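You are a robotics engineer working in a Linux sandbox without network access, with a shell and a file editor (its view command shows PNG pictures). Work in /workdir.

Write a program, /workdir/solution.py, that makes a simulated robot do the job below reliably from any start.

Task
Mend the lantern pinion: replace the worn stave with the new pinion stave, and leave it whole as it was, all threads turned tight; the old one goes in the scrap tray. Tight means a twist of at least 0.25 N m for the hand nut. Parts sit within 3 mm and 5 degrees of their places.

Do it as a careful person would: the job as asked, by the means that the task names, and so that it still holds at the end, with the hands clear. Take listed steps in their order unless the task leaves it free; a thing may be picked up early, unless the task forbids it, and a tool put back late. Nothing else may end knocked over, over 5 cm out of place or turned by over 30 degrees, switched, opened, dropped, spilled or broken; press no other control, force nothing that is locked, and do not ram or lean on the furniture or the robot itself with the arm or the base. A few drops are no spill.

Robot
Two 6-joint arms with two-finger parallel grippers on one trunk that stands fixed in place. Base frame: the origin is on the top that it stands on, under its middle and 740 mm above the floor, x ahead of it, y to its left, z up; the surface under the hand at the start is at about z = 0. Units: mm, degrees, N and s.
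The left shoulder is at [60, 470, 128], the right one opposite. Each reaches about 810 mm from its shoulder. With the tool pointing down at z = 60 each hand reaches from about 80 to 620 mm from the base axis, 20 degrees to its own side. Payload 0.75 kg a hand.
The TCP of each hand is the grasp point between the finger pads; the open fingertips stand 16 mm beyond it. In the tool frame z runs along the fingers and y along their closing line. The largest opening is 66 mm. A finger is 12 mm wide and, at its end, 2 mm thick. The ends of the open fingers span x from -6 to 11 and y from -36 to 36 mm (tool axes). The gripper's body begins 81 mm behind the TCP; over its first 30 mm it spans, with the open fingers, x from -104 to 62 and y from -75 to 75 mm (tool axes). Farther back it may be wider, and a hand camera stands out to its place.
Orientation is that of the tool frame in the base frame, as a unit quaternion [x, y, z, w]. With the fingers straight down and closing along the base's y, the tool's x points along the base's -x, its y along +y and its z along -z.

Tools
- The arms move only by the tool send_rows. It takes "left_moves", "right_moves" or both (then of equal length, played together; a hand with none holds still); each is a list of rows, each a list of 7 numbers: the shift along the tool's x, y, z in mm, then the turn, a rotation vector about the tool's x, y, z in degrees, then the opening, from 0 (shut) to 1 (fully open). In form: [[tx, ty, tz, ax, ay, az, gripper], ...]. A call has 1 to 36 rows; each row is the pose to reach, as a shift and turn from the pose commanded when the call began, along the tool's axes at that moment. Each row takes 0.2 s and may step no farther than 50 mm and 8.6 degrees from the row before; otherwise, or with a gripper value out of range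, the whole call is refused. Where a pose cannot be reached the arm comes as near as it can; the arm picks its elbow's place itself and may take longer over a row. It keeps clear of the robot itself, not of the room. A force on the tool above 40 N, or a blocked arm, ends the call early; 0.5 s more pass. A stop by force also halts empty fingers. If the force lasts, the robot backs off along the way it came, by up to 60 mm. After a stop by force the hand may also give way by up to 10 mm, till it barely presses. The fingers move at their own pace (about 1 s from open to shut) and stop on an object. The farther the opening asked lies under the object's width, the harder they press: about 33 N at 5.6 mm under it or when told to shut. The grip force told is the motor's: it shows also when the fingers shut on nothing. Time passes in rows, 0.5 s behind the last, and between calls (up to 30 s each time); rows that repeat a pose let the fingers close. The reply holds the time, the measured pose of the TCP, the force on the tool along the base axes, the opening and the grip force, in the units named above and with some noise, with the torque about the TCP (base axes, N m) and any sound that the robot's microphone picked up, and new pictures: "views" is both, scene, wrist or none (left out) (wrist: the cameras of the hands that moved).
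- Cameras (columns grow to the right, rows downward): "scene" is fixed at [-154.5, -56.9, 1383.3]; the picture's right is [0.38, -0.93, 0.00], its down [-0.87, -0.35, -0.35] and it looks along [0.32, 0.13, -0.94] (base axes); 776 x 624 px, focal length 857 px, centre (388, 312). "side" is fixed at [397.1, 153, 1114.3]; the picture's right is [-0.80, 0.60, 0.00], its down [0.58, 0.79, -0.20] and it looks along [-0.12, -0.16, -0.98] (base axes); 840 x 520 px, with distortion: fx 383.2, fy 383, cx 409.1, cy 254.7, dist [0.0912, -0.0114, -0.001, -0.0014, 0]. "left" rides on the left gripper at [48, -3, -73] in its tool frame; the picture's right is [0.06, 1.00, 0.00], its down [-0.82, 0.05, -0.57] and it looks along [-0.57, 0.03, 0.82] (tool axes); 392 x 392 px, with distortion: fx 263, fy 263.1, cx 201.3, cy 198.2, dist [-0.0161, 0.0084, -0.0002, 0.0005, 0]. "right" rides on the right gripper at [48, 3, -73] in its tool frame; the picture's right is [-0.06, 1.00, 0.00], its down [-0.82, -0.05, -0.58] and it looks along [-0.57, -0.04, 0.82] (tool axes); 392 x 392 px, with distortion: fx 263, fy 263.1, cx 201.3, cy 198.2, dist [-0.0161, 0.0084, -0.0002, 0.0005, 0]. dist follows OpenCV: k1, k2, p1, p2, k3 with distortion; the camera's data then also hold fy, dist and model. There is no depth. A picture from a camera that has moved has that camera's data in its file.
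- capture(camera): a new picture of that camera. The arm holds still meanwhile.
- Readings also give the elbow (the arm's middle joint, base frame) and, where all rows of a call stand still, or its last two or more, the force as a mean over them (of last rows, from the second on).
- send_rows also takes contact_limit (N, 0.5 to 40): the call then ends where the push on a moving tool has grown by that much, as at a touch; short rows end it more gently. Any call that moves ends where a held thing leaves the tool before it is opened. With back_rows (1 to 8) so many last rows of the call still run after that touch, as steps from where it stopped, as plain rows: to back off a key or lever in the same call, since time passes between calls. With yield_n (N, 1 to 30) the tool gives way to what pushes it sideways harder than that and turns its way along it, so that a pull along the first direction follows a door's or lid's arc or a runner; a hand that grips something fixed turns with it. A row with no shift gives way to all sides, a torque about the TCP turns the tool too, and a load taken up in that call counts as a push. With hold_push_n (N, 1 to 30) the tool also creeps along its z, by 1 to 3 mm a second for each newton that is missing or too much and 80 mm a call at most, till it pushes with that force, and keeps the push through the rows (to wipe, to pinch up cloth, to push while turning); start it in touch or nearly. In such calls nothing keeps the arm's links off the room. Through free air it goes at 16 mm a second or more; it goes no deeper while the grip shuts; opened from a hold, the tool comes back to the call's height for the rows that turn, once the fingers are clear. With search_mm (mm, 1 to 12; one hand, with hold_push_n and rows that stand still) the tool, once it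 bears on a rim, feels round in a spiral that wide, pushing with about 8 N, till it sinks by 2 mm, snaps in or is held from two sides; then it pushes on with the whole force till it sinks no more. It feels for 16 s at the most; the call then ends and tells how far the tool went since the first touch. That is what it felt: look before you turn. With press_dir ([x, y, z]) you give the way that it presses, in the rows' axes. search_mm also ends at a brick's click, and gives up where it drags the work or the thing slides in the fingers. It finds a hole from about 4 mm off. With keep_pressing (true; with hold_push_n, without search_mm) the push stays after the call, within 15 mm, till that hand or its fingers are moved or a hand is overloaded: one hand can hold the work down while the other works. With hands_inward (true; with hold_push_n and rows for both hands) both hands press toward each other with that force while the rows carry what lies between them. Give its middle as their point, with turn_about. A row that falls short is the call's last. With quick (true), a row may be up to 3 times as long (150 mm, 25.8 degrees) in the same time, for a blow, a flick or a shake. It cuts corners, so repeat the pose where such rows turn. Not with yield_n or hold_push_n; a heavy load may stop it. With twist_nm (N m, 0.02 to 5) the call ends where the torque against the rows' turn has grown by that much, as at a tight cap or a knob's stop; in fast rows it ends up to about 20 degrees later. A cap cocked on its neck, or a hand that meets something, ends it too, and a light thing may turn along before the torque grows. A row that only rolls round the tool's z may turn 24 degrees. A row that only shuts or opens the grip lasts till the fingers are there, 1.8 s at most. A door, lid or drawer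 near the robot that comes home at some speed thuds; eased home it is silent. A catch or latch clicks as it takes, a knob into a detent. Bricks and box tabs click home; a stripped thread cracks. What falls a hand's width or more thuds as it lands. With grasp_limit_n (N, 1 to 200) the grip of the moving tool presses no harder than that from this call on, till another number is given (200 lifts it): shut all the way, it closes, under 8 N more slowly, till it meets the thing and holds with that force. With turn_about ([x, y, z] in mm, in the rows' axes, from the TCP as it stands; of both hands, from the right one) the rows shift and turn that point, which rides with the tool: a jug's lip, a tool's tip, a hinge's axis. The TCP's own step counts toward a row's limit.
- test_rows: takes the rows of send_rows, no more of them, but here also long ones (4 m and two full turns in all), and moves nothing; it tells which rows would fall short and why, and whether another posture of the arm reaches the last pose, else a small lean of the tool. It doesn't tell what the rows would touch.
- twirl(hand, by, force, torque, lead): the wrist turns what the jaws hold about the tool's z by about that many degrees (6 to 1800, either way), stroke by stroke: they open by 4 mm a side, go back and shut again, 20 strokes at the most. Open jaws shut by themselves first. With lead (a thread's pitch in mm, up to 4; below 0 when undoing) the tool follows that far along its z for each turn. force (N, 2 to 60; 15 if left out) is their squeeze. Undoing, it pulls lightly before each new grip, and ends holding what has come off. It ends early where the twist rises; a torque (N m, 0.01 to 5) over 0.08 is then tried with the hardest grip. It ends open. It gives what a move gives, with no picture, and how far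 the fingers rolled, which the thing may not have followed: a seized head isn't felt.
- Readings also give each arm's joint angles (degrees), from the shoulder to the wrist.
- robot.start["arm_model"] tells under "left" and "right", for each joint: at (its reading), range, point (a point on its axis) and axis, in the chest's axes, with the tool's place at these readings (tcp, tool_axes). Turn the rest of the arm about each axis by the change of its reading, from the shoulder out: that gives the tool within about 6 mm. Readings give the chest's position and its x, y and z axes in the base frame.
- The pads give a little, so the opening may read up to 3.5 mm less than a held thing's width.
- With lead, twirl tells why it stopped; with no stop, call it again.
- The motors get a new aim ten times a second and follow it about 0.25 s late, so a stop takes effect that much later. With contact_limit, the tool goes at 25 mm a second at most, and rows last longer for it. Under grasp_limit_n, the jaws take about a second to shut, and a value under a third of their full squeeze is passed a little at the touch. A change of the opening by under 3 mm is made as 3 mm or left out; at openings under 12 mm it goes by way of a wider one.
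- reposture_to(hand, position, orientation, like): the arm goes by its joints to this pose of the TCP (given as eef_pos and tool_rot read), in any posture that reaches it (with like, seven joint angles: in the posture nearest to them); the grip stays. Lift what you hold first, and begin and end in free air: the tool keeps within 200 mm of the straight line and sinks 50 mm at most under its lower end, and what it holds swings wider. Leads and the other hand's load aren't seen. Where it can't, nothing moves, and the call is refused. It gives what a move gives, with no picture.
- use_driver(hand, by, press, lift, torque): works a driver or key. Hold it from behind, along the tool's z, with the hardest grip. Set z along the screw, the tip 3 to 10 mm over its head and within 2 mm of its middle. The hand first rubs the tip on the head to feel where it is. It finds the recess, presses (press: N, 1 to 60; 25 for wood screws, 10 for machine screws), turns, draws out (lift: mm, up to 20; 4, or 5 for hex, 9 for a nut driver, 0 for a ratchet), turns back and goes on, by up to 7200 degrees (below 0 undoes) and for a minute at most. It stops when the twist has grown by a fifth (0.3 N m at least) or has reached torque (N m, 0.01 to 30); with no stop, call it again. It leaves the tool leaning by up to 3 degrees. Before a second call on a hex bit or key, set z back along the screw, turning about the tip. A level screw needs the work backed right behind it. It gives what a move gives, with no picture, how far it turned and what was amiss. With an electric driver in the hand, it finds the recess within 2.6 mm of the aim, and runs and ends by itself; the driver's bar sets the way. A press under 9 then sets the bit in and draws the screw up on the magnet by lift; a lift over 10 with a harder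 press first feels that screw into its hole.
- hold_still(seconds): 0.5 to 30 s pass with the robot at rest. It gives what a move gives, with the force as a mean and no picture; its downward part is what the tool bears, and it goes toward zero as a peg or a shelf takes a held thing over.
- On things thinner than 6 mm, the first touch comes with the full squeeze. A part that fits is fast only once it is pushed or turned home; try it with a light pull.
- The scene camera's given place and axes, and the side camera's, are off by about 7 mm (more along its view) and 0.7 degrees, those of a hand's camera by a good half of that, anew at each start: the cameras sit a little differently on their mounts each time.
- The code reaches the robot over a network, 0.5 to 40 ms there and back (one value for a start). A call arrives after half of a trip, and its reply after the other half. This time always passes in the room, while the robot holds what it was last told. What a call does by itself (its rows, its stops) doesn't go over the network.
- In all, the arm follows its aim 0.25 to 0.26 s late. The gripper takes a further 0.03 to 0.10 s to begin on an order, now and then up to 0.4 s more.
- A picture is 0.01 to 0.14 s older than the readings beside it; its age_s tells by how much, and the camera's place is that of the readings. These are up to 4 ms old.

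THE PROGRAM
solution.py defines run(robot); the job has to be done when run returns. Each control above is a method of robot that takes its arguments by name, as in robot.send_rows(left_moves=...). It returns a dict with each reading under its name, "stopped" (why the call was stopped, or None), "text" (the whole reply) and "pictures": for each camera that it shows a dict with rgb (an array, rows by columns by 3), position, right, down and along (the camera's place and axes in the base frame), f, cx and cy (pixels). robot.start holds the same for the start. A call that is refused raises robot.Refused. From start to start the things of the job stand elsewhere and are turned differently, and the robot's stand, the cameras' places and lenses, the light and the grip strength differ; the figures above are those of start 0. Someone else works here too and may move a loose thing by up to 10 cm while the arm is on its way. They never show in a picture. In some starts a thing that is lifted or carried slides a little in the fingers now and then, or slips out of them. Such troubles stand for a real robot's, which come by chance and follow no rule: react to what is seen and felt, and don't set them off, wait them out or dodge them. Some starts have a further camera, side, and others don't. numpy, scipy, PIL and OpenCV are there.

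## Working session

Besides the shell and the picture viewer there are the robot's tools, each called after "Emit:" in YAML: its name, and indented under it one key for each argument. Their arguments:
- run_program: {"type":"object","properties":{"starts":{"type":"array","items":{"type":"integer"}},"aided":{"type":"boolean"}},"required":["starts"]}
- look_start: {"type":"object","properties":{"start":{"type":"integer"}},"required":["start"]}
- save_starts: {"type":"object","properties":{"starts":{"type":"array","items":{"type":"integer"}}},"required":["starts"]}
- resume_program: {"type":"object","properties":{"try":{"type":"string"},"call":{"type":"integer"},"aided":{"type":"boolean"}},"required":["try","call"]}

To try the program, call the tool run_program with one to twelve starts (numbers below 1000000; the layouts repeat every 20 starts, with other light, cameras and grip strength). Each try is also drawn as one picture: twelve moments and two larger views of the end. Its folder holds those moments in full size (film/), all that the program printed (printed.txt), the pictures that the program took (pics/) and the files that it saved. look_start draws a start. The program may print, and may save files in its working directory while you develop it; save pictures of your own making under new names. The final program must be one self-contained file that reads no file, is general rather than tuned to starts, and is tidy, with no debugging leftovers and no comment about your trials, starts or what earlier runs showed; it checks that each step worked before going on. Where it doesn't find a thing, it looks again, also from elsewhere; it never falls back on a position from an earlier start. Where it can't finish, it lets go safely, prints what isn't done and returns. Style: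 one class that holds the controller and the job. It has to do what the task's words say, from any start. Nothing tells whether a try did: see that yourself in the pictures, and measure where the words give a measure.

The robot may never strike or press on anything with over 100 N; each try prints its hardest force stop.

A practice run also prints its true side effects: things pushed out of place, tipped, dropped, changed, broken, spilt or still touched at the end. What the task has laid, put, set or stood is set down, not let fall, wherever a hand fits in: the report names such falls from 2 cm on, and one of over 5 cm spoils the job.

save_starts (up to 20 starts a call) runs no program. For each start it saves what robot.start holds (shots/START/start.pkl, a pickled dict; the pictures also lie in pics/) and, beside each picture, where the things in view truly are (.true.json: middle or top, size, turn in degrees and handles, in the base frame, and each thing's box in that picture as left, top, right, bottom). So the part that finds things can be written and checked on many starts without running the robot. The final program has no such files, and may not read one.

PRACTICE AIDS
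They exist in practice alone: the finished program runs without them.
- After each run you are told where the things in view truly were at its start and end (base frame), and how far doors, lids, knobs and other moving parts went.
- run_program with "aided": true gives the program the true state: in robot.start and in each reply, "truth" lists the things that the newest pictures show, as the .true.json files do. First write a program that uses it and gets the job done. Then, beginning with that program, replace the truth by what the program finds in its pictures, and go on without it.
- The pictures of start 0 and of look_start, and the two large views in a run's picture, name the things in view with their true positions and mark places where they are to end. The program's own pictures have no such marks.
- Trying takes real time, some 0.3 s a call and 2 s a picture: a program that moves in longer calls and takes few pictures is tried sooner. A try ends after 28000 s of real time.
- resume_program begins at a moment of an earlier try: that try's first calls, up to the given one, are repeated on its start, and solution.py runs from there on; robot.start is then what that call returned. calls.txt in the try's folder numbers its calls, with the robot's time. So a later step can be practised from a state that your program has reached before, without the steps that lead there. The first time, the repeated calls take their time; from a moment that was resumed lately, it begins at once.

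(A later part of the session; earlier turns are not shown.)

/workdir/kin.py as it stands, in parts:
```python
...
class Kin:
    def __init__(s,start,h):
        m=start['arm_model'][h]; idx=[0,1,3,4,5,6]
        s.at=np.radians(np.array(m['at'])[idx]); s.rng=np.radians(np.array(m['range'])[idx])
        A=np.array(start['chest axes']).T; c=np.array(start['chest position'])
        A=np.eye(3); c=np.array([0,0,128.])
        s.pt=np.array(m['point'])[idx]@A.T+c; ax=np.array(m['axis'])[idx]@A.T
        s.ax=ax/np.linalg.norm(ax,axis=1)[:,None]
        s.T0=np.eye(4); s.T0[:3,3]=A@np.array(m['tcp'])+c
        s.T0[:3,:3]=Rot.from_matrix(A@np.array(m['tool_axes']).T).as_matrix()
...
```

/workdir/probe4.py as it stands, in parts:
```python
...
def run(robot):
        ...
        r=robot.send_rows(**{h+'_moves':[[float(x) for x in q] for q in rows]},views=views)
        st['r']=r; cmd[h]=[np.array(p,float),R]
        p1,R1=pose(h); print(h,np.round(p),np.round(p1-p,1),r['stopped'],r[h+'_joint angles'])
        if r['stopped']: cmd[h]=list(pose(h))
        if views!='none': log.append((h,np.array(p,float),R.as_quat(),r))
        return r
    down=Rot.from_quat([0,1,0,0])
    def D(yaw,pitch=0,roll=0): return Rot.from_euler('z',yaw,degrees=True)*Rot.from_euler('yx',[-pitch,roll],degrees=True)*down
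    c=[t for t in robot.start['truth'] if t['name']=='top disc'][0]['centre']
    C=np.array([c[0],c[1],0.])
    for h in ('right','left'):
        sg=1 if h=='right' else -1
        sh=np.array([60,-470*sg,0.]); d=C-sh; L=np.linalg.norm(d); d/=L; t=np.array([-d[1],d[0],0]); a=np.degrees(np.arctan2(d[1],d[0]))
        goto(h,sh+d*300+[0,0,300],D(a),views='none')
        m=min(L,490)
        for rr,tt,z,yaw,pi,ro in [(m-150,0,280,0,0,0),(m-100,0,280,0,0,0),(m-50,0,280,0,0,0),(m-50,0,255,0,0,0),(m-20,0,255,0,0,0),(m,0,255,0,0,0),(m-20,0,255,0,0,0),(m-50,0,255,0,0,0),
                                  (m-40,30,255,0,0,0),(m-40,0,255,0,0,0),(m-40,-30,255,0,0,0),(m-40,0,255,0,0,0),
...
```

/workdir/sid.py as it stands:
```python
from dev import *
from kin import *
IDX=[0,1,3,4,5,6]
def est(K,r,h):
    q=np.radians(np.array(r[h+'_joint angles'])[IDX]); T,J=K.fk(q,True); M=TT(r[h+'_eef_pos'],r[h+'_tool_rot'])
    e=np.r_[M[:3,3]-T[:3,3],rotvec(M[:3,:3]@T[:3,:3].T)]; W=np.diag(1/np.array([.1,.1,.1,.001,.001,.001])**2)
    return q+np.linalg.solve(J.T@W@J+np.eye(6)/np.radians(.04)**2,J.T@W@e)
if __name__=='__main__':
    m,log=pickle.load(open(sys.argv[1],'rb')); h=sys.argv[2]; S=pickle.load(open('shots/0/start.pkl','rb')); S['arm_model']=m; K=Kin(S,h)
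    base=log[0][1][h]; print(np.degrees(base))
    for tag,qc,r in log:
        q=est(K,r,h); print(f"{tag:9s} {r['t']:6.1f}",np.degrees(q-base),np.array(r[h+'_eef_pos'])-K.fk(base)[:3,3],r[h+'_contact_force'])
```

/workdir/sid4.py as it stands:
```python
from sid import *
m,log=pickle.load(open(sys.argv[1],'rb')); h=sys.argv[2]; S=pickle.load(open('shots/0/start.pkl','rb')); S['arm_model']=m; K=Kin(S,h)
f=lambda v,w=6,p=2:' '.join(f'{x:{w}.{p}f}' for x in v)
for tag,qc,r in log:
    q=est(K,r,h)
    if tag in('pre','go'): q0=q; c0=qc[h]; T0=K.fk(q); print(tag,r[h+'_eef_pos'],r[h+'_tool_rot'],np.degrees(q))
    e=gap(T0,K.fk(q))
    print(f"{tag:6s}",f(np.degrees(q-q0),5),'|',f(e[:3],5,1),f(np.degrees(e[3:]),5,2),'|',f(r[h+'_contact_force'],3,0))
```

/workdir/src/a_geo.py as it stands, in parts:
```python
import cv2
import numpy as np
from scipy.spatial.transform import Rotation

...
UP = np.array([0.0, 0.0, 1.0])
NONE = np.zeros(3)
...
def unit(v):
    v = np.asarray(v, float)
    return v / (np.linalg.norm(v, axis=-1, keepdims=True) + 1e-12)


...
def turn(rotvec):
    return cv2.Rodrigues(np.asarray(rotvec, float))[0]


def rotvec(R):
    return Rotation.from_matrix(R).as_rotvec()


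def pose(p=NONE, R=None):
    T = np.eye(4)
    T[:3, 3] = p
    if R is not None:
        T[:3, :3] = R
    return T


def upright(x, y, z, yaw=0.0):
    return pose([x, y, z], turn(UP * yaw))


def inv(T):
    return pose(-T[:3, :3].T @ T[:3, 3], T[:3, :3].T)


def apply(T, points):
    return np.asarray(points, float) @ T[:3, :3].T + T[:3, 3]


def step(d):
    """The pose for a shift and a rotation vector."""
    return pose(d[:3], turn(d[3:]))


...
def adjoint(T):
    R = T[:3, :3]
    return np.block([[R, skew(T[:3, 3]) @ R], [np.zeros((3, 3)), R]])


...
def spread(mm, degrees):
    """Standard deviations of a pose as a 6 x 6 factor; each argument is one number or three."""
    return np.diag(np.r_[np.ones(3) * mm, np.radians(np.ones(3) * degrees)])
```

```bash
cd /workdir && python sid4.py runs/007_start0/log.pkl right
```

```text
go [541.1, -384.8, 226.2] [-0.088, 0.996, 0.003, 0.0] [  9.91  28.34  49.71   0.32 101.9   -0.19]
go      0.00  0.00  0.00  0.00  0.00  0.00 |   0.0   0.0   0.0  0.00  0.00  0.00 |   5   1   8
pre [542.1, -385.6, 221.7] [-0.064, 0.998, 0.002, -0.004] [  9.81  28.77  49.89   0.3  101.73   2.49]
pre     0.00  0.00  0.00  0.00  0.00  0.00 |   0.0   0.0   0.0  0.00  0.00  0.00 |   8   3   9
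roll   -0.01  0.02  0.02 -0.00 -0.00 -0.00 |  -0.0  -0.1   0.3  0.00  0.03  0.01 |   9   2   8
roll   -0.01  0.00  0.09 -0.00 -0.03 -0.00 |   0.1  -0.1   0.5  0.01  0.06  0.01 |   8   2   7
roll   -0.00  0.04  0.09  0.00 -0.03  0.10 |   0.1  -0.0   0.8  0.00  0.10  0.11 |   7   1   6
roll   -0.06  0.04  0.10  0.12 -0.03  0.30 |   0.1  -0.1   0.9 -0.11  0.12  0.34 |   3   1   5
roll   -0.06  0.06  0.11  0.12 -0.04  0.30 |   0.0  -0.1   1.1 -0.11  0.14  0.34 |   2   1   5
roll   -0.07  0.07  0.12  0.12 -0.04  0.30 |   0.0  -0.2   1.2 -0.11  0.16  0.35 |   1   0   5
roll   -0.11  0.06  0.17  0.10 -0.18  0.39 |  -0.3  -0.6   1.4 -0.10  0.06  0.48 |   9   2   8
roll   -0.09  0.06  0.20  0.12  0.14  0.71 |   0.9  -0.4   1.5 -0.10  0.41  0.78 | -17  -3  -8
roll   -0.10  0.10  0.12 -0.02  0.20  1.12 |   0.8  -0.9   1.5  0.04  0.41  1.22 | -13  -2  -5
roll   -0.10  0.11  0.11 -0.02  0.19  1.12 |   0.7  -0.9   1.5  0.04  0.40  1.22 | -12  -3  -4
roll   -0.10  0.12  0.10 -0.02  0.18  1.12 |   0.6  -1.0   1.5  0.04  0.39  1.22 | -12  -3  -4
roll   -0.10  0.12  0.10 -0.02  0.18  1.12 |   0.6  -1.0   1.6  0.04  0.40  1.22 |  -6  -0   0
roll   -0.10  0.13  0.09 -0.02  0.17  1.12 |   0.5  -1.0   1.6  0.04  0.39  1.23 |  -4  -1   1
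roll   -0.10  0.13  0.09  0.09  0.16  1.40 |   0.5  -0.6   1.6 -0.06  0.38  1.48 | -20  -3  -8
roll   -0.10  0.15  0.08  0.08  0.14  1.40 |   0.4  -0.6   1.7 -0.06  0.38  1.49 |   6   1   6
roll   -0.10  0.16  0.09  0.08  0.14  1.40 |   0.4  -0.6   1.8 -0.06  0.40  1.49 |   5   1   6
roll   -0.10  0.17  0.10  0.08  0.14  1.40 |   0.4  -0.6   1.9 -0.06  0.41  1.49 |   6   0   4
roll   -0.09  0.17  0.14  0.09  0.16  1.41 |   0.6  -0.5   2.2 -0.06  0.48  1.48 |   4   1   5
roll   -0.11  0.16  0.13 -0.09  0.08  1.81 |   0.3  -1.3   2.0  0.11  0.37  1.94 |  -3  -1   2
roll   -0.11  0.20  0.09 -0.02  0.08  2.02 |   0.1  -1.0   2.2  0.04  0.37  2.14 |   5   0   6
pre [540.5, -378.1, 219.2] [-0.043, 0.999, 0.002, -0.007] [ 10.68  28.99  50.     0.38 101.81   5.79]
pre     0.00  0.00  0.00  0.00  0.00  0.00 |   0.0   0.0   0.0  0.00  0.00  0.00 | -22  -5 -11
y       0.01 -0.01 -0.01 -0.00 -0.03  0.00 |  -0.1   0.1  -0.1 -0.00 -0.05 -0.01 | -21  -4 -10
y       0.09  0.13 -0.29 -0.01  0.08  0.10 |  -0.6   0.8  -0.4  0.00 -0.09  0.01 | -24  -6 -11
y       0.09  0.13 -0.31 -0.01  0.07  0.10 |  -0.6   0.8  -0.5 -0.00 -0.11  0.00 | -23  -5 -12
y       0.16  0.20 -0.39  0.01  0.10  0.19 |  -0.8   1.5  -0.3 -0.02 -0.09  0.02 | -16  -4  -8
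y       0.19  0.21 -0.43 -0.01  0.15  0.20 |  -0.7   1.7  -0.4  0.00 -0.07  0.01 | -16  -4  -8
y       0.19  0.21 -0.43 -0.01  0.15  0.20 |  -0.7   1.7  -0.4  0.00 -0.07  0.01 |  -5  -1  -1
y       0.20  0.22 -0.43 -0.01  0.15  0.20 |  -0.7   1.7  -0.3  0.00 -0.06  0.00 |  -5  -2  -1
y       0.20  0.22 -0.42 -0.01  0.15  0.20 |  -0.7   1.7  -0.2  0.00 -0.05  0.00 |  -5  -2  -1
y       0.20  0.22 -0.42 -0.01  0.15  0.20 |  -0.7   1.7  -0.2  0.00 -0.05  0.00 |  -4  -1   0
y       0.23  0.21 -0.42  0.01  0.18  0.21 |  -0.5   2.0  -0.3 -0.01 -0.02 -0.02 |   1  -1   2
y       0.24  0.22 -0.40  0.01  0.18  0.21 |  -0.5   2.1  -0.1 -0.01  0.01 -0.03 |   1  -0   2
y       0.24  0.23 -0.39  0.01  0.18  0.21 |  -0.5   2.1  -0.0 -0.01  0.02 -0.03 |   1  -1   2
y       0.30  0.24 -0.39  0.00  0.18  0.30 |  -0.4   2.7   0.1  0.01  0.03 -0.00 | -12  -4  -5
y       0.31  0.25 -0.40  0.01  0.17  0.30 |  -0.5   2.7   0.1  0.00  0.02 -0.01 | -12  -3  -5
y       0.31  0.25 -0.40  0.01  0.17  0.30 |  -0.5   2.7   0.1  0.00  0.02 -0.01 | -11  -2  -5
y       0.41  0.26 -0.44  0.00  0.18  0.40 |  -0.5   3.6   0.0  0.00  0.01 -0.01 | -12  -3  -6
y       0.41  0.27 -0.45  0.00  0.17  0.40 |  -0.6   3.5   0.0  0.00 -0.00 -0.00 | -12  -3  -5
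y       0.41  0.30 -0.50  0.01  0.20  0.41 |  -0.6   3.6   0.0 -0.00  0.00 -0.01 | -12  -3  -4
y       0.45  0.30 -0.50  0.01  0.20  0.48 |  -0.6   3.9   0.0 -0.01 -0.00  0.03 |  -6  -3  -2
y       0.45  0.31 -0.50  0.02  0.19  0.49 |  -0.6   4.0   0.1 -0.01  0.00  0.03 |  -5  -3  -1
pre [523.1, -375.5, 206.9] [-0.042, 0.999, 0.0, -0.021] [11.37 25.48 58.17  0.39 98.78  6.59]
pre     0.00  0.00  0.00  0.00  0.00  0.00 |   0.0   0.0   0.0  0.00  0.00  0.00 |  25   4   8
x       0.01  0.00 -0.00  0.00 -0.00  0.00 |  -0.0   0.1   0.0 -0.00 -0.00 -0.01 |  20   4   5
x       0.01 -0.03  0.03  0.00 -0.01  0.00 |   0.1   0.1  -0.1 -0.00 -0.01 -0.01 |  16   4   4
x       0.01 -0.07  0.06  0.00 -0.04  0.00 |   0.1   0.1  -0.3 -0.01 -0.06 -0.01 |  16   4   4
x       0.03 -0.10  0.12 -0.00 -0.17 -0.03 |  -0.0   0.2  -0.2 -0.01 -0.14 -0.05 |  26   4   8
x       0.03 -0.11  0.13 -0.00 -0.16 -0.03 |   0.0   0.2  -0.2 -0.01 -0.13 -0.06 |  23   4   8
x       0.04 -0.15  0.24  0.00 -0.19 -0.02 |   0.3   0.3  -0.0 -0.01 -0.11 -0.06 |  25   5   8
x       0.04 -0.17  0.24  0.00 -0.18 -0.02 |   0.3   0.3  -0.1 -0.01 -0.11 -0.07 |  24   4   8
x       0.04 -0.20  0.30  0.00 -0.20 -0.02 |   0.5   0.3  -0.1 -0.01 -0.10 -0.07 |  23   4   7
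x       0.05 -0.21  0.29  0.01 -0.20 -0.02 |   0.5   0.4  -0.2 -0.02 -0.12 -0.07 |  23   4   7
x       0.06 -0.26  0.43  0.01 -0.19 -0.02 |   1.0   0.4   0.1 -0.01 -0.02 -0.08 |  25   5   7
x       0.06 -0.28  0.47  0.01 -0.24 -0.02 |   1.0   0.5   0.1 -0.02 -0.05 -0.08 |  24   4   7
x       0.07 -0.29  0.47  0.02 -0.22 -0.02 |   1.1   0.5   0.0 -0.02 -0.04 -0.08 |  23   4   8
x       0.09 -0.32  0.53 -0.00 -0.25 -0.01 |   1.2   0.6   0.1  0.00 -0.05 -0.10 |  22   4   6
x       0.10 -0.36  0.56 -0.00 -0.25 -0.01 |   1.3   0.6  -0.1 -0.00 -0.06 -0.10 |  20   3   4
x       0.09 -0.41  0.68 -0.00 -0.30 -0.01 |   1.6   0.5   0.2  0.00 -0.03 -0.10 |  26   4   8
x       0.10 -0.44  0.73  0.00 -0.30 -0.00 |   1.8   0.6   0.1  0.00 -0.02 -0.11 |  24   4   7
x       0.09 -0.44  0.81  0.00 -0.41  0.03 |   1.6   0.6   0.6 -0.01 -0.05 -0.06 |  24   4   7
x       0.09 -0.57  1.04  0.00 -0.48  0.03 |   2.2   0.5   0.8  0.00 -0.00 -0.06 |  25   5   8
x       0.10 -0.57  1.05 -0.00 -0.47 -0.01 |   2.3   0.5   0.8  0.01  0.01 -0.10 |  24   4   8
x       0.13 -0.73  1.28  0.01 -0.49  0.00 |   3.1   0.8   0.6  0.00  0.06 -0.12 |  25   4   8
pre [518.7, -374.9, 206.5] [-0.042, 0.999, 0.002, 0.021] [11.79 20.46 66.15 -0.19 91.02  6.91]
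pre     0.00  0.00  0.00  0.00  0.00  0.00 |   0.0   0.0   0.0  0.00  0.00  0.00 |  23   3   7
pitch   0.01 -0.32  0.57 -0.02 -0.71  0.00 |  -0.2   0.1   0.3 -0.04 -0.46 -0.01 |  21   4   7
pitch   0.01 -0.34  0.56 -0.02 -0.70  0.00 |  -0.2   0.1   0.2 -0.04 -0.48 -0.01 |   5   0  -3
pitch   0.02 -0.36  0.56 -0.02 -0.72  0.00 |  -0.2   0.1  -0.1 -0.04 -0.52 -0.01 |   4   1  -3
pitch   0.02 -0.38  0.55 -0.02 -0.71  0.00 |  -0.2   0.1  -0.2 -0.04 -0.54 -0.01 |   7   1   0
pitch   0.02 -0.41  0.56 -0.02 -0.72  0.01 |  -0.2   0.2  -0.5 -0.05 -0.58 -0.02 |   7   0  -0
pitch   0.01 -0.52  0.75 -0.01 -1.32  0.00 |  -1.5   0.2  -0.4 -0.12 -1.08 -0.01 |  23   5   7
pitch   0.02 -0.53  0.76 -0.02 -1.31 -0.03 |  -1.4   0.3  -0.4 -0.11 -1.07 -0.05 |  21   4   6
pitch   0.02 -0.56  0.81 -0.02 -1.33 -0.03 |  -1.3   0.3  -0.4 -0.11 -1.07 -0.05 |  21   4   6
pitch   0.03 -0.57  0.82 -0.02 -1.32 -0.03 |  -1.2   0.3  -0.5 -0.11 -1.07 -0.06 |  20   3   6
pitch   0.03 -0.62  0.88 -0.02 -1.38 -0.03 |  -1.1   0.3  -0.5 -0.12 -1.11 -0.06 |  19   4   5
pitch   0.02 -0.88  1.22 -0.01 -1.83 -0.03 |  -1.3   0.3  -0.9 -0.17 -1.49 -0.05 |  23   5   6
pitch   0.02 -0.93  1.29 -0.01 -1.92 -0.03 |  -1.3   0.3  -1.0 -0.18 -1.55 -0.06 |  21   3   8
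pitch   0.04 -1.13  1.65 -0.01 -2.06 -0.02 |  -0.3   0.4  -0.7 -0.18 -1.53 -0.07 |  22   5   7
pitch   0.04 -1.15  1.68 -0.01 -2.11 -0.02 |  -0.4   0.4  -0.7 -0.19 -1.57 -0.07 |  21   5   6
pitch   0.04 -1.16  1.68 -0.01 -2.10 -0.02 |  -0.3   0.4  -0.8 -0.19 -1.56 -0.07 |   9   2  -0
pitch   0.03 -1.17  1.68 -0.01 -2.09 -0.03 |  -0.3   0.3  -0.9 -0.18 -1.57 -0.06 |  10   2   1
pitch   0.04 -1.37  2.02 -0.39 -2.85 -0.03 |  -1.7  -0.9  -0.8  0.12 -2.24 -0.07 |  21   4   7
pitch   0.07 -1.38  2.04 -0.41 -2.84 -0.02 |  -1.6  -0.7  -0.8  0.14 -2.22 -0.09 |  21   3   5
pitch   0.07 -1.41  2.07 -0.41 -2.84 -0.02 |  -1.5  -0.7  -0.9  0.13 -2.22 -0.09 |  20   3   6
pitch   0.07 -1.46  2.15 -0.41 -2.92 -0.01 |  -1.4  -0.7  -0.8  0.13 -2.26 -0.09 |  19   4   6
pitch   0.08 -1.47  2.15 -0.40 -2.92 -0.01 |  -1.4  -0.6  -0.9  0.12 -2.27 -0.10 |  18   3   5
pitch   0.10 -1.84  2.74 -0.42 -3.62  0.10 |  -1.4  -0.5  -0.9  0.08 -2.75 -0.01 |  22   4   6
pitch   0.12 -1.84  2.74 -0.41 -3.63  0.11 |  -1.4  -0.2  -0.9  0.07 -2.76 -0.03 |  22   4   6
pitch   0.13 -1.87  2.79 -0.42 -3.65  0.07 |  -1.2  -0.2  -0.9  0.07 -2.76 -0.07 |  20   4   6
```

```bash
cd /workdir && mkdir -p old && cp src/b_vis.py old/b_vis_class.py && cp dev.py old/dev_class.py && python - <<'EOF'
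s=open('src/a_geo.py').read()
s=s.replace("import cv2\nimport numpy as np\n","from types import SimpleNamespace as Record\n\nimport cv2\nimport numpy as np\n")
open('src/a_geo.py','w').write(s.rstrip('\n')+'\n')
EOF
cat > src/b_vis.py <<'EOF'
# ---------------------------------------------------------------- shapes

# How the colour changes across an edge, from outside to inside.
DARK = np.array([-0.6, -0.4, 0.0])
LIGHT = -DARK
WARM = np.array([1.0, -0.6, -0.4])
RED = np.array([1.0, -1.0, 0.0])
ANY = NONE


def edge(points, tangents, key, radius=0.0, front=NONE, back=NONE, tag=0):
    """Rows of edge points: place, tangent (the inside lies to its left), radius of rounding, colour
    key, a face that must be turned to the camera, one that must be turned away, and a tag."""
    rows = np.zeros((len(points), 17))
    rows[:, 0:3], rows[:, 3:6], rows[:, 6] = points, unit(tangents), radius
    rows[:, 7:10], rows[:, 10:13], rows[:, 13:16], rows[:, 16] = key, front, back, tag
    return rows


def line(a, b, n, key, **more):
    a, b = np.asarray(a, float), np.asarray(b, float)
    return edge(a + np.outer((np.arange(n) + 0.5) / n, b - a), b - a, key, **more)


def spokes(n, start=0.5):
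    a = (np.arange(n) + start) * 2 * np.pi / n
    return np.c_[np.cos(a), np.sin(a), np.zeros(n)]


def ring(centre, r, n, key, side=0, face=UP, **more):
    """A level circle; side 1 keeps the half whose wall is seen and -1 the other half."""
    out = spokes(n)
    return edge(np.asarray(centre) + r * out, np.cross(face, out), key, front=face, back=-side * out, **more)


def foot(centre, r, n, key, face=UP, **more):
    """The far end of a round wall, where the wall is seen."""
    out = spokes(n)
    return edge(np.asarray(centre) + r * out, np.cross(face, out), key, front=out, back=-face, **more)


def sides(z0, z1, r, n, key, **more):
    """The outline of an upright cylinder."""
    return np.vstack([line(UP * z0, UP * z1, n, key, radius=r, **more), line(UP * z1, UP * z0, n, key, radius=r, **more)])


def block(x, y, hx, hy, z0, z1, pitch, key, radius=0.0, crease=None, feet=True, tag=0):
    """The outline of a box with rounded edges, and the creases of its top."""
    corners = np.array([[1, -1], [1, 1], [-1, 1], [-1, -1], [1, -1]]) * [hx - radius, hy - radius] + [x, y]
    top, low, rows = UP * (z1 - radius), UP * (z0 + radius), []
    for a, b in zip(corners, corners[1:]):
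        along = unit(np.r_[b - a, 0])
        out = np.cross(along, UP)
        a, b = np.r_[a, 0] + 2 * along, np.r_[b, 0] - 2 * along
        n = max(2, round(np.linalg.norm(b - a) / pitch))
        rows.append(line(a + top, b + top, n, key, radius=radius, front=UP, back=out, tag=tag))
        if feet:
            rows.append(line(a + low, b + low, n, key, radius=radius, front=out, tag=tag + 1))
        if crease is not None:
            rows.append(line(a + top, b + top, n, crease, front=UP, back=-out, tag=tag + 2))
    return np.vstack(rows)


def cylinder(z0, z1, r):
    return np.eye(4), z0, z1, r, None


def box(x, y, z0, z1, hx, hy):
    return pose([x, y, 0]), z0, z1, hx, hy


def shape(edges=(), solids=()):
    return Record(edges=np.vstack([np.zeros((0, 17)), *edges]), solids=list(solids))


def placed(thing, T, edges=True):
    """The shape as it stands at T; without its edges it only hides other things."""
    rows = thing.edges.copy() if edges else thing.edges[:0].copy()
    rows[:, 0:3] = apply(T, rows[:, 0:3])
    for k in (3, 10, 13):
        rows[:, k:k + 3] = rows[:, k:k + 3] @ T[:3, :3].T
    return shape([rows], [(T @ solid[0], *solid[1:]) for solid in thing.solids])


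def joined(things):
    return shape([thing.edges for thing in things], [solid for thing in things for solid in thing.solids])


def outline(thing, eye):
    """The edge points as they lie for a camera at eye, and which of them face it."""
    e = thing.edges
    d = e[:, 0:3] - eye
    across = d - np.sum(d * e[:, 3:6], 1, keepdims=True) * e[:, 3:6]
    s = np.minimum(e[:, 6:7] / np.linalg.norm(across, axis=1, keepdims=True), 1)
    points = e[:, 0:3] + e[:, 6:7] * (unit(np.cross(d, e[:, 3:6])) * np.sqrt(1 - s * s) - s * unit(across))
    return points, (np.sum(d * e[:, 10:13], 1) <= 0) & (np.sum(d * e[:, 13:16], 1) >= 0)


def hidden(solids, eye, points, grow):
    """Which points lie behind the solids, grown by so much, for a camera at eye."""
    behind = np.zeros(len(points), bool)
    for T, z0, z1, a, b in solids:
        o, d = (eye - T[:3, 3]) @ T[:3, :3], (points - eye) @ T[:3, :3]
        d = np.where(np.abs(d) < 1e-9, 1e-9, d)
        ends = (np.array([z0 - grow, z1 + grow]) - o[2]) / d[:, 2:3]
        first, last = np.maximum(ends.min(1), 0), np.minimum(ends.max(1), 1)
        if b is None:
            A, B = np.sum(d[:, :2] ** 2, 1), d[:, :2] @ o[:2]
            root = np.sqrt(np.maximum(B * B - A * (o[:2] @ o[:2] - (a + grow) ** 2), 0))
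            first, last = np.maximum(first, (-B - root) / A), np.minimum(last, (-B + root) / A)
        else:
            for k, half in enumerate((a + grow, b + grow)):
                ends = (np.array([-half, half]) - o[k]) / d[:, k:k + 1]
                first, last = np.maximum(first, ends.min(1)), np.minimum(last, ends.max(1))
        behind |= first < last
    return behind


def clearance(solids, points):
    """The least distance of the points from the solids; below 0 if one lies inside."""
    least = np.inf
    for T, z0, z1, a, b in solids:
        p = (points - T[:3, 3]) @ T[:3, :3]
        level = np.hypot(p[:, :1], p[:, 1:2]) - a if b is None else np.abs(p[:, :2]) - [a, b]
        d = np.c_[level, np.maximum(z0 - p[:, 2], p[:, 2] - z1)]
        least = min(least, np.min(np.linalg.norm(np.maximum(d, 0), axis=1) + np.minimum(d.max(1), 0)))
    return least


# ---------------------------------------------------------------- pictures

def picture(data):
    rgb = np.asarray(data["rgb"])
    axes = np.array([data["right"], data["down"], data["along"]], float).T
    return Record(rgb=rgb, image=cv2.GaussianBlur(rgb.astype(np.float32), (0, 0), 0.7),
                  size=np.array(rgb.shape[1::-1]), f=np.array([data["f"], data.get("fy", data["f"])], float),
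                  centre=np.array([data["cx"], data["cy"]], float) - 0.5,
                  dist=np.array(data.get("dist", np.zeros(5)), float),
                  eye=pose(data["position"], Rotation.from_matrix(axes).as_matrix()),
                  blind=np.zeros(rgb.shape[:2], np.uint8), slopes={})


def project(pic, points):
    """Pixels of points that are given in the camera's frame."""
    xy = points[..., :2] / np.maximum(points[..., 2:], 1.0)
    k1, k2, p1, p2, k3 = pic.dist
    x, y = xy[..., 0], xy[..., 1]
    r2 = np.minimum(x * x + y * y, 3.0)
    g = 1 + r2 * (k1 + r2 * (k2 + r2 * k3))
    bent = np.stack([x * g + 2 * p1 * x * y + p2 * (r2 + 2 * x * x),
                     y * g + p1 * (r2 + 2 * y * y) + 2 * p2 * x * y], -1)
    return bent * pic.f + pic.centre


def spot(pic, pixels, z):
    """Where the rays through these pixels come down to the height z."""
    K = np.array([[pic.f[0], 0, pic.centre[0]], [0, pic.f[1], pic.centre[1]], [0, 0, 1]])
    xy = cv2.undistortPoints(np.asarray(pixels, float).reshape(-1, 1, 2), K, pic.dist).reshape(-1, 2)
    rays = np.c_[xy, np.ones(len(xy))] @ pic.eye[:3, :3].T
    return pic.eye[:3, 3] + rays * (z - pic.eye[2, 3]) / np.minimum(rays[:, 2:], -1e-3)


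def shows(pic, pixels, margin=3):
    at = np.round(pixels).astype(int)
    inside = ((at >= margin) & (at < pic.size - margin)).all(-1)
    at = np.clip(at, 0, pic.size - 1)
    return inside & (pic.blind[at[..., 1], at[..., 0]] == 0)


def sample(pic, pixels):
    pixels = np.asarray(pixels, np.float32)
    out = cv2.remap(pic.image, pixels.reshape(len(pixels), -1, 2), None, cv2.INTER_LINEAR,
                    borderMode=cv2.BORDER_REPLICATE)
    return out.reshape(pixels.shape[:-1] + (3,))


def lay(pic, thing, T, others=(), clip=True):
    """The edge points in sight of a shape at T: their numbers, places in the shape, pixels and outward
    normals. others are solids, in the same frame as T, that may stand in the way."""
    view = inv(pic.eye) @ T
    eye = inv(view)[:3, 3]
    points, ok = outline(thing, eye)
    ahead = apply(view, points)
    pixels = project(pic, ahead)
    ok &= ahead[:, 2] > 15
    if clip:
        ok &= shows(pic, pixels)
    index = np.flatnonzero(ok)
    index = index[~hidden(thing.solids, eye, points[index], -0.8)]
    index = index[~hidden(others, pic.eye[:3, 3], apply(T, points[index]), -0.4)]
    along = unit(project(pic, ahead[index] + 0.1 * thing.edges[index, 3:6] @ view[:3, :3].T) - pixels[index])
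    return index, points[index], pixels[index], np.c_[-along[:, 1], along[:, 0]]


def crossings(pic, pixels, normals, keys, reach):
    """Up to three edges along each normal: how far out they lie and how strong they are."""
    offsets = np.arange(-reach - 1.5, reach + 1.51, 0.5)
    along = np.c_[normals[:, 1], -normals[:, 0]]
    grid = pixels[:, None] + offsets[None, :, None] * normals[:, None]
    colour = sum(sample(pic, grid + s * along[:, None]) for s in (-1, 0, 1)) / 3
    change = (colour[:, :-4] - colour[:, 4:]) / 2
    keyed = np.einsum("nkc,nc->nk", change, keys)
    slope = np.where(keys.any(1)[:, None], keyed, np.linalg.norm(change, axis=2) / 1.7)
    left, mid, right = slope[:, :-2], slope[:, 1:-1], slope[:, 2:]
    level = 0.03 * colour[:, 3:-3].max(2) + 1.0
    strength = np.where((mid > left) & (mid >= right), mid / level, 0)
    place = offsets[3:-3] + 0.25 * (left - right) / np.minimum(left - 2 * mid + right, -1e-6)
    best = np.argsort(-strength, 1)[:, :3]
    return np.take_along_axis(place, best, 1), np.take_along_axis(strength, best, 1)


def fit(pic, thing, T, doubt, others=(), reaches=(5, 3, 2), start=None):
    """Moves a shape from T (or from start, near it) onto the picture's edges, within the doubt, a 6 x k
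    factor in its own axes. Tells its pose, what the edges say of that pose, and how many agree."""
    moved = np.zeros(doubt.shape[1]) if start is None else start
    here, back = T @ step(doubt @ moved), inv(pic.eye)
    for reach in reaches:
        index, points, pixels, normals = lay(pic, thing, here, others)
        if len(index) < 6:
            return Record(T=T, info=np.zeros((6, 6)), pull=np.zeros(6), seen=len(index), good=0, share=0.0, strain=0.0)
        places, strengths = crossings(pic, pixels, normals, thing.edges[index, 7:10], reach)
        trust = np.where(strengths > 0.6, strengths / (strengths + 1.5), 0)
        for width in (0.8 * reach, 0.5 * reach, 0.4 * reach):
            view = back @ here
            ahead = apply(view, points)
            miss = places - np.sum((project(pic, ahead) - pixels) * normals, 1)[:, None]
            weight = trust / (1 + (miss / width) ** 2) ** 2
            pick = weight.argmax(1)[:, None]
            miss, weight = np.take_along_axis(miss, pick, 1)[:, 0], np.take_along_axis(weight, pick, 1)[:, 0]
            n = normals * pic.f / ahead[:, 2:]
            push = np.c_[n, -np.sum(n * ahead[:, :2], 1) / ahead[:, 2]] @ view[:3, :3]
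            J = np.c_[push, np.cross(points, push)]
            weight = weight / (0.35 * reach) ** 2
            info, pull = J.T @ (J * weight[:, None]), J.T @ (miss * weight)
            change = np.linalg.solve(doubt.T @ info @ doubt + np.eye(len(moved)), doubt.T @ pull - moved)
            moved = moved + change
            here = T @ step(doubt @ moved)
            pull = pull - info @ doubt @ change
    good = (np.abs(miss) < 1.0) & (weight > 0)
    pic.last = (index, points, pixels, normals, np.take_along_axis(places, pick, 1)[:, 0], weight, miss)  # DEV
    return Record(T=here, info=info, pull=pull, seen=len(index), good=int(good.sum()), share=good.mean(),
                  strain=np.linalg.norm(moved))


def agreement(pic, pixels, normals, keys, blur):
    """For edge points (one row for each trial), how well each lies on an edge of its kind: 0 to 1."""
    if blur not in pic.slopes:
        soft = cv2.GaussianBlur(pic.image, (0, 0), blur)
        level = (0.03 * soft.max(2, keepdims=True) + 1.0) / (0.6 + 0.5 * blur)
        pic.slopes[blur] = np.concatenate([cv2.Sobel(soft, -1, 1, 0, ksize=1) / 2 / level,
                                           cv2.Sobel(soft, -1, 0, 1, ksize=1) / 2 / level], 2)
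    at = np.clip(np.round(pixels).astype(int), 0, pic.size - 1)
    g = pic.slopes[blur][at[..., 1], at[..., 0]]
    nx, ny = normals[..., 0:1].astype(np.float32), normals[..., 1:2].astype(np.float32)
    across, along = -(g[..., :3] * nx + g[..., 3:] * ny), g[..., :3] * ny - g[..., 3:] * nx
    keyed, keys = keys.any(1), keys.astype(np.float32)
    a = np.where(keyed, np.sum(across * keys, -1), np.linalg.norm(across, axis=-1) / 1.7)
    b = np.where(keyed, np.abs(np.sum(along * keys, -1)), np.linalg.norm(along, axis=-1) / 1.7)
    a = np.maximum(a - b, 0)
    return a / (a + 1.5) * shows(pic, pixels)


def settle(pic, points, pixels, T, doubt):
    """How far along the doubt a shape has to go from T to bring these points to these pixels."""
    view, moved = inv(pic.eye) @ T, np.zeros(doubt.shape[1])
    for _ in range(3):
        here = project(pic, apply(view @ step(doubt @ moved), points))
        J = np.stack([(project(pic, apply(view @ step(doubt @ (moved + 0.01 * e)), points)) - here).ravel() * 100
                      for e in np.eye(len(moved))], 1)
        weight = 2.0 / len(points)
        moved += np.linalg.solve(weight * J.T @ J + np.eye(len(moved)), weight * J.T @ (pixels - here).ravel() - moved)
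    return moved


def search(pic, thing, T, doubt, reach, others=(), keep=4, rolls=(0,), scales=(1,)):
    """Like fit, but first tries the shape up to reach pixels away from where T puts it."""
    index, points, pixels, normals = lay(pic, thing, T, others, clip=False)
    near = (np.abs(pixels - pic.centre) < pic.centre + reach).all(1)
    chosen = np.flatnonzero(near)[::max(1, int(near.sum()) // 160)]
    if len(chosen) < 6:
        return fit(pic, thing, T, doubt, others)
    points, pixels, normals = points[chosen], pixels[chosen], normals[chosen]
    keys, middle = thing.edges[index[chosen], 7:10], pixels.mean(0)
    span = np.arange(-reach, reach + 1, 3.0)
    shifts = np.stack(np.meshgrid(span, span), -1).reshape(-1, 1, 2)
    trials = []
    for roll in rolls:
        R = turn(UP * np.radians(roll))[:2, :2]
        for scale in scales:
            moved = (pixels - middle) @ R.T * scale + middle + shifts
            score = agreement(pic, moved, normals @ R.T, keys, 1.8).sum(1)
            grid = score.reshape(len(span), -1).astype(np.float32)
            peaks = np.flatnonzero(grid >= cv2.dilate(grid, np.ones((3, 3))))
            trials += [(score[k], moved[k]) for k in peaks[np.argsort(-score[peaks])[:keep]]]
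    trials.sort(key=lambda trial: -trial[0])
    fits = [fit(pic, thing, T, doubt, others, start=settle(pic, points, goal, T, doubt)) for _, goal in trials[:keep]]
    return max(fits + [fit(pic, thing, T, doubt, others)], key=lambda found: found.good)
EOF
cat > dev.py <<'EOF'
import sys,pickle,glob,json,time,os
for _f in sorted(glob.glob('/workdir/src/[a-z]_*.py')): exec(compile(open(_f).read(),_f,'exec'))
np.set_printoptions(precision=2,suppress=True,linewidth=200)
def overlay(pic,items,scale=2.5,crop=None,text=None,blind=False):
    rgb=pic.rgb.copy()
    if blind: rgb[pic.blind>0,2]=np.maximum(rgb[pic.blind>0,2],110)
    im=cv2.resize(rgb,None,fx=scale,fy=scale,interpolation=cv2.INTER_CUBIC)[:,:,::-1].copy()
    cols=[(0,255,0),(255,0,255),(255,255,0),(0,255,255),(0,0,255)]
    for k,it in enumerate(items):
        idx,pts,px,nr=lay(pic,it[0],it[1],it[2] if len(it)>2 else ())
        for p in px: cv2.circle(im,tuple(np.round(((p+0.5)*scale-0.5)*16).astype(int)),int(16*1.1),cols[k%5],-1,cv2.LINE_AA,4)
    if crop is not None:
        a=[int(c*scale) for c in crop]; im=im[max(a[1],0):a[3],max(a[0],0):a[2]].copy()
    if text: cv2.putText(im,text,(4,14),0,0.5,(0,255,255),1,cv2.LINE_AA)
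    return im
def grid(ims,out='/workdir/view/m.png',cols=3):
    h=max(i.shape[0] for i in ims); w=max(i.shape[1] for i in ims); rows=(len(ims)+cols-1)//cols
    W=np.zeros((rows*h,cols*w,3),np.uint8)
    for k,i in enumerate(ims): W[(k//cols)*h:(k//cols)*h+i.shape[0],(k%cols)*w:(k%cols)*w+i.shape[1]]=i
    cv2.imwrite(out,W)
def stand_true(i):
    t=json.load(open(f'/workdir/shots/{i%20}/pics/000_scene.true.json'))
    c=[x for x in t['things'] if x['name']=='top disc'][0]['centre']; return upright(c[0],c[1],0)
EOF
python - <<'EOF'
import pickle,numpy as np
b=pickle.load(open('/workdir/bundle.pkl','rb')); print({k:round(float(v),2) for k,v in b[0].items()})
import json
t=json.load(open('/workdir/shots/0/pics/000_scene.true.json'))
for x in t['things']: print(x)
EOF
```

```text
{'px': 75.01, 'py': 84.91, 'pz': 46.24, 'prad': 3.24, 'bx': 58.1, 'by': 68.12, 'bz': 48.01, 'br': 5.61, 'lz': 71.03, 'lr': 57.82, 'lb': 62.39, 'lbr': 58.59, 'tz': 148.34, 'tr': 58.23, 'tb': 136.4, 'tbr': 58.29, 'hr': 6.24, 'pr': 41.14, 'hubr': 18.81, 'capr': 10.96, 'capz': 210.38, 'r1x': 10.03, 'r1y': -230.12, 'r1hx': 16.86, 'r1hy': 42.06, 'rz': 23.42, 'r1h': 24.98, 'rhr': 6.33, 'r2x': 99.95, 'r2y': -280.38, 'r2hx': 17.13, 'r2hy': 117.18, 'r2p': 50.15, 'r2hr': 6.1, 'bdx': 54.32, 'bdhx': 173.98, 'bdhy': 467.95, 'bdz': 11.89}
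{'name': 'pinion stave', 'centre': [300.0, -245.0, 55.0], 'size': [17.0, 17.0, 86.0], 'yaw': -90.0, 'tilt': 0, 'foot_top_z': [12.0, 98.0], 'box': [593, 388, 613, 408]}
{'name': 'pinion stave', 'centre': [290.0, -81.0, 104.0], 'size': [17.0, 17.0, 86.0], 'yaw': -90.0, 'tilt': 0, 'foot_top_z': [61.0, 147.0], 'box': [508, 345, 515, 352]}
{'name': 'pinion stave', 'centre': [326.0, -60.0, 104.0], 'size': [17.0, 17.0, 86.0], 'yaw': -90.0, 'tilt': 0, 'foot_top_z': [61.0, 147.0], 'box': [503, 320, 510, 326]}
{'name': 'pinion stave', 'centre': [326.0, -19.0, 104.0], 'size': [17.0, 17.0, 86.0], 'yaw': -90.0, 'tilt': 0, 'foot_top_z': [61.0, 147.0], 'box': [477, 310, 485, 317]}
{'name': 'pinion stave', 'centre': [290.0, 1.0, 104.0], 'size': [17.0, 17.0, 86.0], 'yaw': -90.0, 'tilt': 0, 'foot_top_z': [61.0, 147.0], 'box': [457, 326, 464, 332]}
{'name': 'pinion stave', 'centre': [255.0, -19.0, 104.0], 'size': [17.0, 17.0, 86.0], 'yaw': -90.0, 'tilt': 0, 'foot_top_z': [61.0, 147.0], 'box': [456, 351, 469, 373]}
{'name': 'top disc', 'centre': [290.0, -40.0, 151.0], 'size': [114.0, 116.0, 34.0], 'yaw': -90.0, 'tilt': 0, 'foot_top_z': [134.0, 168.0], 'box': [447, 302, 525, 378]}
{'name': 'thick washer', 'centre': [290.0, -40.0, 172.0], 'size': [44.0, 44.0, 8.0], 'yaw': -90.0, 'tilt': 0, 'foot_top_z': [168.0, 176.0], 'box': [473, 320, 503, 348]}
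{'name': 'hand nut', 'centre': [290.0, -40.0, 185.0], 'size': [40.0, 35.0, 18.0], 'yaw': -90.0, 'tilt': 0, 'foot_top_z': [176.0, 194.0], 'box': [476, 316, 503, 344]}
{'name': 'thread cap', 'centre': [290.0, -40.0, 206.0], 'size': [22.0, 22.0, 20.0], 'yaw': -90.0, 'tilt': 0, 'foot_top_z': [196.0, 216.0], 'box': [482, 317, 499, 335]}
{'name': 'worn stave', 'centre': [255.0, -60.0, 104.0], 'size': [17.0, 17.0, 86.0], 'yaw': -90.0, 'tilt': 0, 'foot_top_z': [61.0, 147.0], 'box': [480, 361, 494, 383]}
{'name': 'scrap tray', 'top': [260.0, 230.0, 16.0], 'size': [144.0, 104.0], 'yaw': -90.0}
{'name': 'pinion stand', 'centre': [290.0, -40.0, 109.0], 'size': [170.0, 150.0, 194.0], 'yaw': -90.0, 'tilt': 0, 'foot_top_z': [12.0, 206.0], 'box': [414, 301, 542, 423]}
{'name': 'pinion repair board', 'centre': [345.0, -40.0, 12.0], 'size': [940.0, 350.0, 24.0], 'yaw': -90.0, 'tilt': 0, 'foot_top_z': [0.0, 25.0], 'box': [191, 159, 776, 531]}
{'name': 'scrap tray', 'centre': [260.0, 230.0, 28.0], 'size': [150.0, 110.0, 32.0], 'yaw': -90.0, 'tilt': 0, 'foot_top_z': [12.0, 44.0], 'box': [266, 273, 372, 365]}
```

```bash
cd /workdir && cat > src/c_parts.py <<'EOF'
# ---------------------------------------------------------------- the things (each about its own foot)

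BOARD_TOP = 12.0
PITCH_RADIUS = 41.1
SOCKETS = PITCH_RADIUS * spokes(6) + UP * 61.0
HOLDER_HOLES = np.array([[10.0, -205.1, BOARD_TOP], [10.0, -255.1, BOARD_TOP]]
                        + [[100.0, -280.4 + 50.1 * k, BOARD_TOP] for k in range(-2, 3)])

STAND = shape(
    [block(0, 0, 75, 85, BOARD_TOP, 46.2, 6, WARM, radius=3.2, tag=1),
     *[ring([58.1 * a, 68.1 * b, 48], 5.6, 12, DARK, tag=4) for a in (-1, 1) for b in (-1, 1)],
     ring(UP * 71, 57.8, 64, LIGHT, side=1, tag=5), foot(UP * 62.4, 58.6, 64, DARK, tag=7)],
    [box(0, 0, BOARD_TOP, 45.5, 74.5, 84.5), cylinder(46, 60, 48), cylinder(60, 74, 57.5), cylinder(74, 206, 8)])
BOARD = shape(
    [block(10, -230.1, 16.9, 42.1, BOARD_TOP, 23.4, 8, WARM, crease=LIGHT, feet=False, tag=20),
     block(100, -280.4, 17.1, 117.2, BOARD_TOP, 23.4, 10, WARM, crease=LIGHT, feet=False, tag=24),
     *[ring([x, y, 23.4], 6.2, 10, DARK, tag=27) for x, y, _ in HOLDER_HOLES],
     block(54.3, 0, 174, 468, 0, BOARD_TOP, 20, -WARM, feet=False, tag=28)],
    [box(10, -230.1, BOARD_TOP, 23.4, 16.9, 42.1), box(100, -280.4, BOARD_TOP, 23.4, 17.1, 117.2)])
DISC = shape(
    [ring(UP * 14.3, 58.2, 80, LIGHT, side=1, tag=8), ring(UP * 14.3, 58.2, 80, WARM, side=-1, tag=9),
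     foot(UP * 2.4, 58.3, 48, DARK, tag=10),
     *[ring([x, y, 14.3], 6.25, 14, DARK, tag=11) for x, y, _ in SOCKETS],
     foot(UP * 14.3, 18.8, 32, DARK, tag=12), sides(16, 32, 18.8, 4, DARK, tag=13)],
    [cylinder(0, 14, 58), cylinder(14, 34, 19)])
WASHER = shape([ring(UP * 8, 22, 40, ANY, tag=30), foot(NONE, 22, 40, ANY, tag=31)], [cylinder(0, 8, 22)])
NUT = shape([], [cylinder(0, 4, 12), cylinder(4, 18, 20)])
CAP = shape([sides(1, 14, 11, 6, RED, tag=14), ring(UP * 14.4, 11, 24, RED, side=-1, tag=15), foot(NONE, 11, 24, RED, tag=16)],
            [cylinder(0, 20, 11)])
STAVE = shape([sides(14, 72, 8.5, 12, ANY, tag=40)], [cylinder(0, 86, 6), cylinder(13, 73, 8.5)])
TRAY = shape([], [box(0, 0, 0, 32, 55, 75)])


def fingers(width):
    """The fingers' edges as the hand's camera sees them, in the tool's frame."""
    rows = []
    for side in (1, -1):
        for a, b, n in (([-1.4, 0, 16], [7.4, 0, 16], 6), ([-18.4, 4.6, -30], [-2.3, 0.1, 14.6], 24),
                        ([8.3, 2.5, 14.6], [15.4, 17.6, -20], 20)):
            a, b = (np.array([a, b]) + [0, width / 2, 0]) * [1, side, 1]
            rows.append(line(b, a, n, DARK) if side > 0 else line(a, b, n, DARK))
    return shape(rows)
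EOF
cat > fing3.py <<'EOF'
from dev import *
def TT(p,q): return pose(p,Rotation.from_quat(q).as_matrix())
E=[]
for i in range(20):
    S=pickle.load(open(f'shots/{i}/start.pkl','rb'))
    for h in ('left','right'):
        pic=picture(S['pictures'][h]); pic.eye=inv(TT(S[h+'_eef_pos'],S[h+'_tool_rot']))@pic.eye
        D=adjoint(pic.eye)@spread(4,0.4)
        f=search(pic,fingers(S[h+'_grip_width']),np.eye(4),D,36,scales=(0.88,0.94,1,1.06,1.12))
        M=inv(f.T)@pic.eye; e=np.r_[M[:3,3]-pic.eye[:3,3],np.degrees(rotvec(M[:3,:3]@pic.eye[:3,:3].T))]
        print(i,h,f.good,f.seen,e,pic.eye[:3,3]); 
        if f.share>0.7: E.append(e)
E=np.array(E); print(len(E),E.mean(0),E.std(0))
EOF
python fing3.py
```

```text
0 left 90 90 [-4.57 -1.25  6.72 -0.19  0.47 -0.41] [ 47.04  -2.8  -73.82]
0 right 96 96 [-1.64  0.71 -1.57 -0.17 -0.18 -0.02] [ 48.63   3.71 -73.14]
1 left 100 100 [ 1.28 -0.9  -7.8  -0.05 -0.05  0.18] [ 48.05  -2.46 -73.62]
1 right 96 96 [ 5.27 -2.15 -0.33  0.04 -0.09  0.26] [ 47.69   2.01 -73.23]
2 left 96 99 [ 6.95  3.55 -5.5  -0.1  -0.02 -0.28] [ 46.89  -2.75 -73.82]
2 right 93 93 [-1.6  -2.61  3.35  0.35 -0.2   0.36] [ 48.99   3.51 -73.14]
3 left 93 93 [-2.52 -1.68  2.34  0.12 -0.01  0.15] [ 48.54  -2.85 -73.52]
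3 right 92 93 [-0.29  1.7   2.08  0.06  0.05 -0.01] [ 46.84   2.25 -73.33]
4 left 90 91 [-4.19 -1.9   3.4   0.05 -0.07 -0.06] [ 47.39  -2.55 -73.62]
4 right 99 99 [ 5.02 -1.64 -5.41 -0.03 -0.02  0.19] [ 48.74   3.51 -73.34]
5 left 89 90 [-5.33  1.85  5.92 -0.4  -0.34  0.08] [ 48.19  -3.7  -73.92]
5 right 94 94 [-0.24  1.05  1.3  -0.08  0.01  0.08] [ 46.52   3.63 -73.53]
6 left 96 96 [-0.17 -0.85  0.01 -0.03 -0.2  -0.35] [ 46.74  -3.15 -74.03]
6 right 91 93 [-7.95 -4.36 -0.81  0.03  0.06  0.2 ] [ 49.72   4.22 -71.94]
7 left 90 96 [-0.93  2.89 -0.02 -0.02 -0.39 -0.16] [ 48.24  -3.45 -73.92]
7 right 94 94 [-0.62  2.15  1.61  0.08  0.01  0.09] [ 46.63   2.81 -73.15]
8 left 85 88 [-8.21  5.41  7.08 -0.22 -0.18 -0.22] [ 47.34  -3.55 -73.82]
8 right 98 99 [ 5.01 -0.38 -4.68  0.07 -0.07  0.02] [ 46.89   3.61 -73.24]
9 left 98 98 [ 2.31 -2.38 -5.59 -0.   -0.24 -0.09] [ 47.24  -2.99 -73.62]
9 right 92 94 [-1.59 -1.3   0.8   0.05  0.04 -0.21] [ 48.43   3.71 -73.54]
10 left 89 89 [-3.86 -2.56  8.07  0.05 -0.28 -0.15] [ 47.8   -1.96 -74.01]
10 right 96 96 [ 1.53  2.9   0.9  -0.04  0.04  0.02] [ 48.34   1.46 -73.52]
11 left 88 93 [-1.04 -0.21  3.36 -0.16 -0.1  -0.26] [ 47.09  -3.05 -73.83]
11 right 98 99 [  6.42  -2.28 -11.62   0.38   0.21  -0.31] [ 45.78   3.64 -69.45]
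12 left 92 100 [ 4.45  0.62 -5.05  0.31  0.35 -0.12] [ 48.09  -2.65 -73.71]
12 right 89 89 [-5.29  3.49  7.43  0.23  0.19  0.16] [ 47.64   1.71 -73.33]
13 left 94 94 [-1.22  0.42  1.86 -0.04 -0.2  -0.01] [ 47.64  -3.71 -73.75]
13 right 95 95 [0.37 0.07 1.05 0.17 0.05 0.02] [ 47.07   4.13 -73.02]
14 left 87 90 [-3.58  2.3   5.92 -0.03 -0.08 -0.19] [ 46.85  -2.71 -73.62]
14 right 97 97 [ 5.24 -5.07 -6.61  0.06 -0.04  0.21] [ 48.44   3.31 -73.34]
15 left 91 96 [-2.92  3.55 -2.3  -0.18 -0.1  -0.15] [ 48.2   -3.06 -74.22]
15 right 89 90 [-3.39 -2.71  4.83  0.21 -0.42  0.07] [ 46.48   3.   -73.26]
16 left 84 95 [-3.75 -2.18 -1.07  0.02 -0.27 -0.18] [ 48.14  -2.5  -73.31]
16 right 95 96 [-3.89 -2.09 -4.49 -0.06  0.2  -0.14] [ 48.93   2.07 -72.63]
17 left 93 94 [-0.63  3.82  1.79  0.07 -0.06 -0.35] [ 47.48  -3.14 -73.52]
17 right 97 98 [ 2.44  1.09 -2.52  0.36 -0.32 -0.09] [ 47.28   3.55 -73.66]
18 left 98 98 [ 5.44 -5.89 -6.62 -0.23 -0.25 -0.57] [ 47.64  -2.3  -73.72]
18 right 97 97 [-0.41 -1.5  -3.78 -0.13 -0.31  0.35] [ 48.73   2.49 -73.51]
19 left 92 92 [ 1.37  1.46  5.75 -0.17  0.18 -0.54] [ 47.39  -2.66 -73.63]
19 right 98 98 [ 0.67  0.03 -2.04 -0.1   0.06 -0.07] [ 48.83   2.75 -73.01]
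40 [-0.4  -0.17 -0.06  0.01 -0.06 -0.06] [3.8  2.55 4.68 0.17 0.19 0.22]
```

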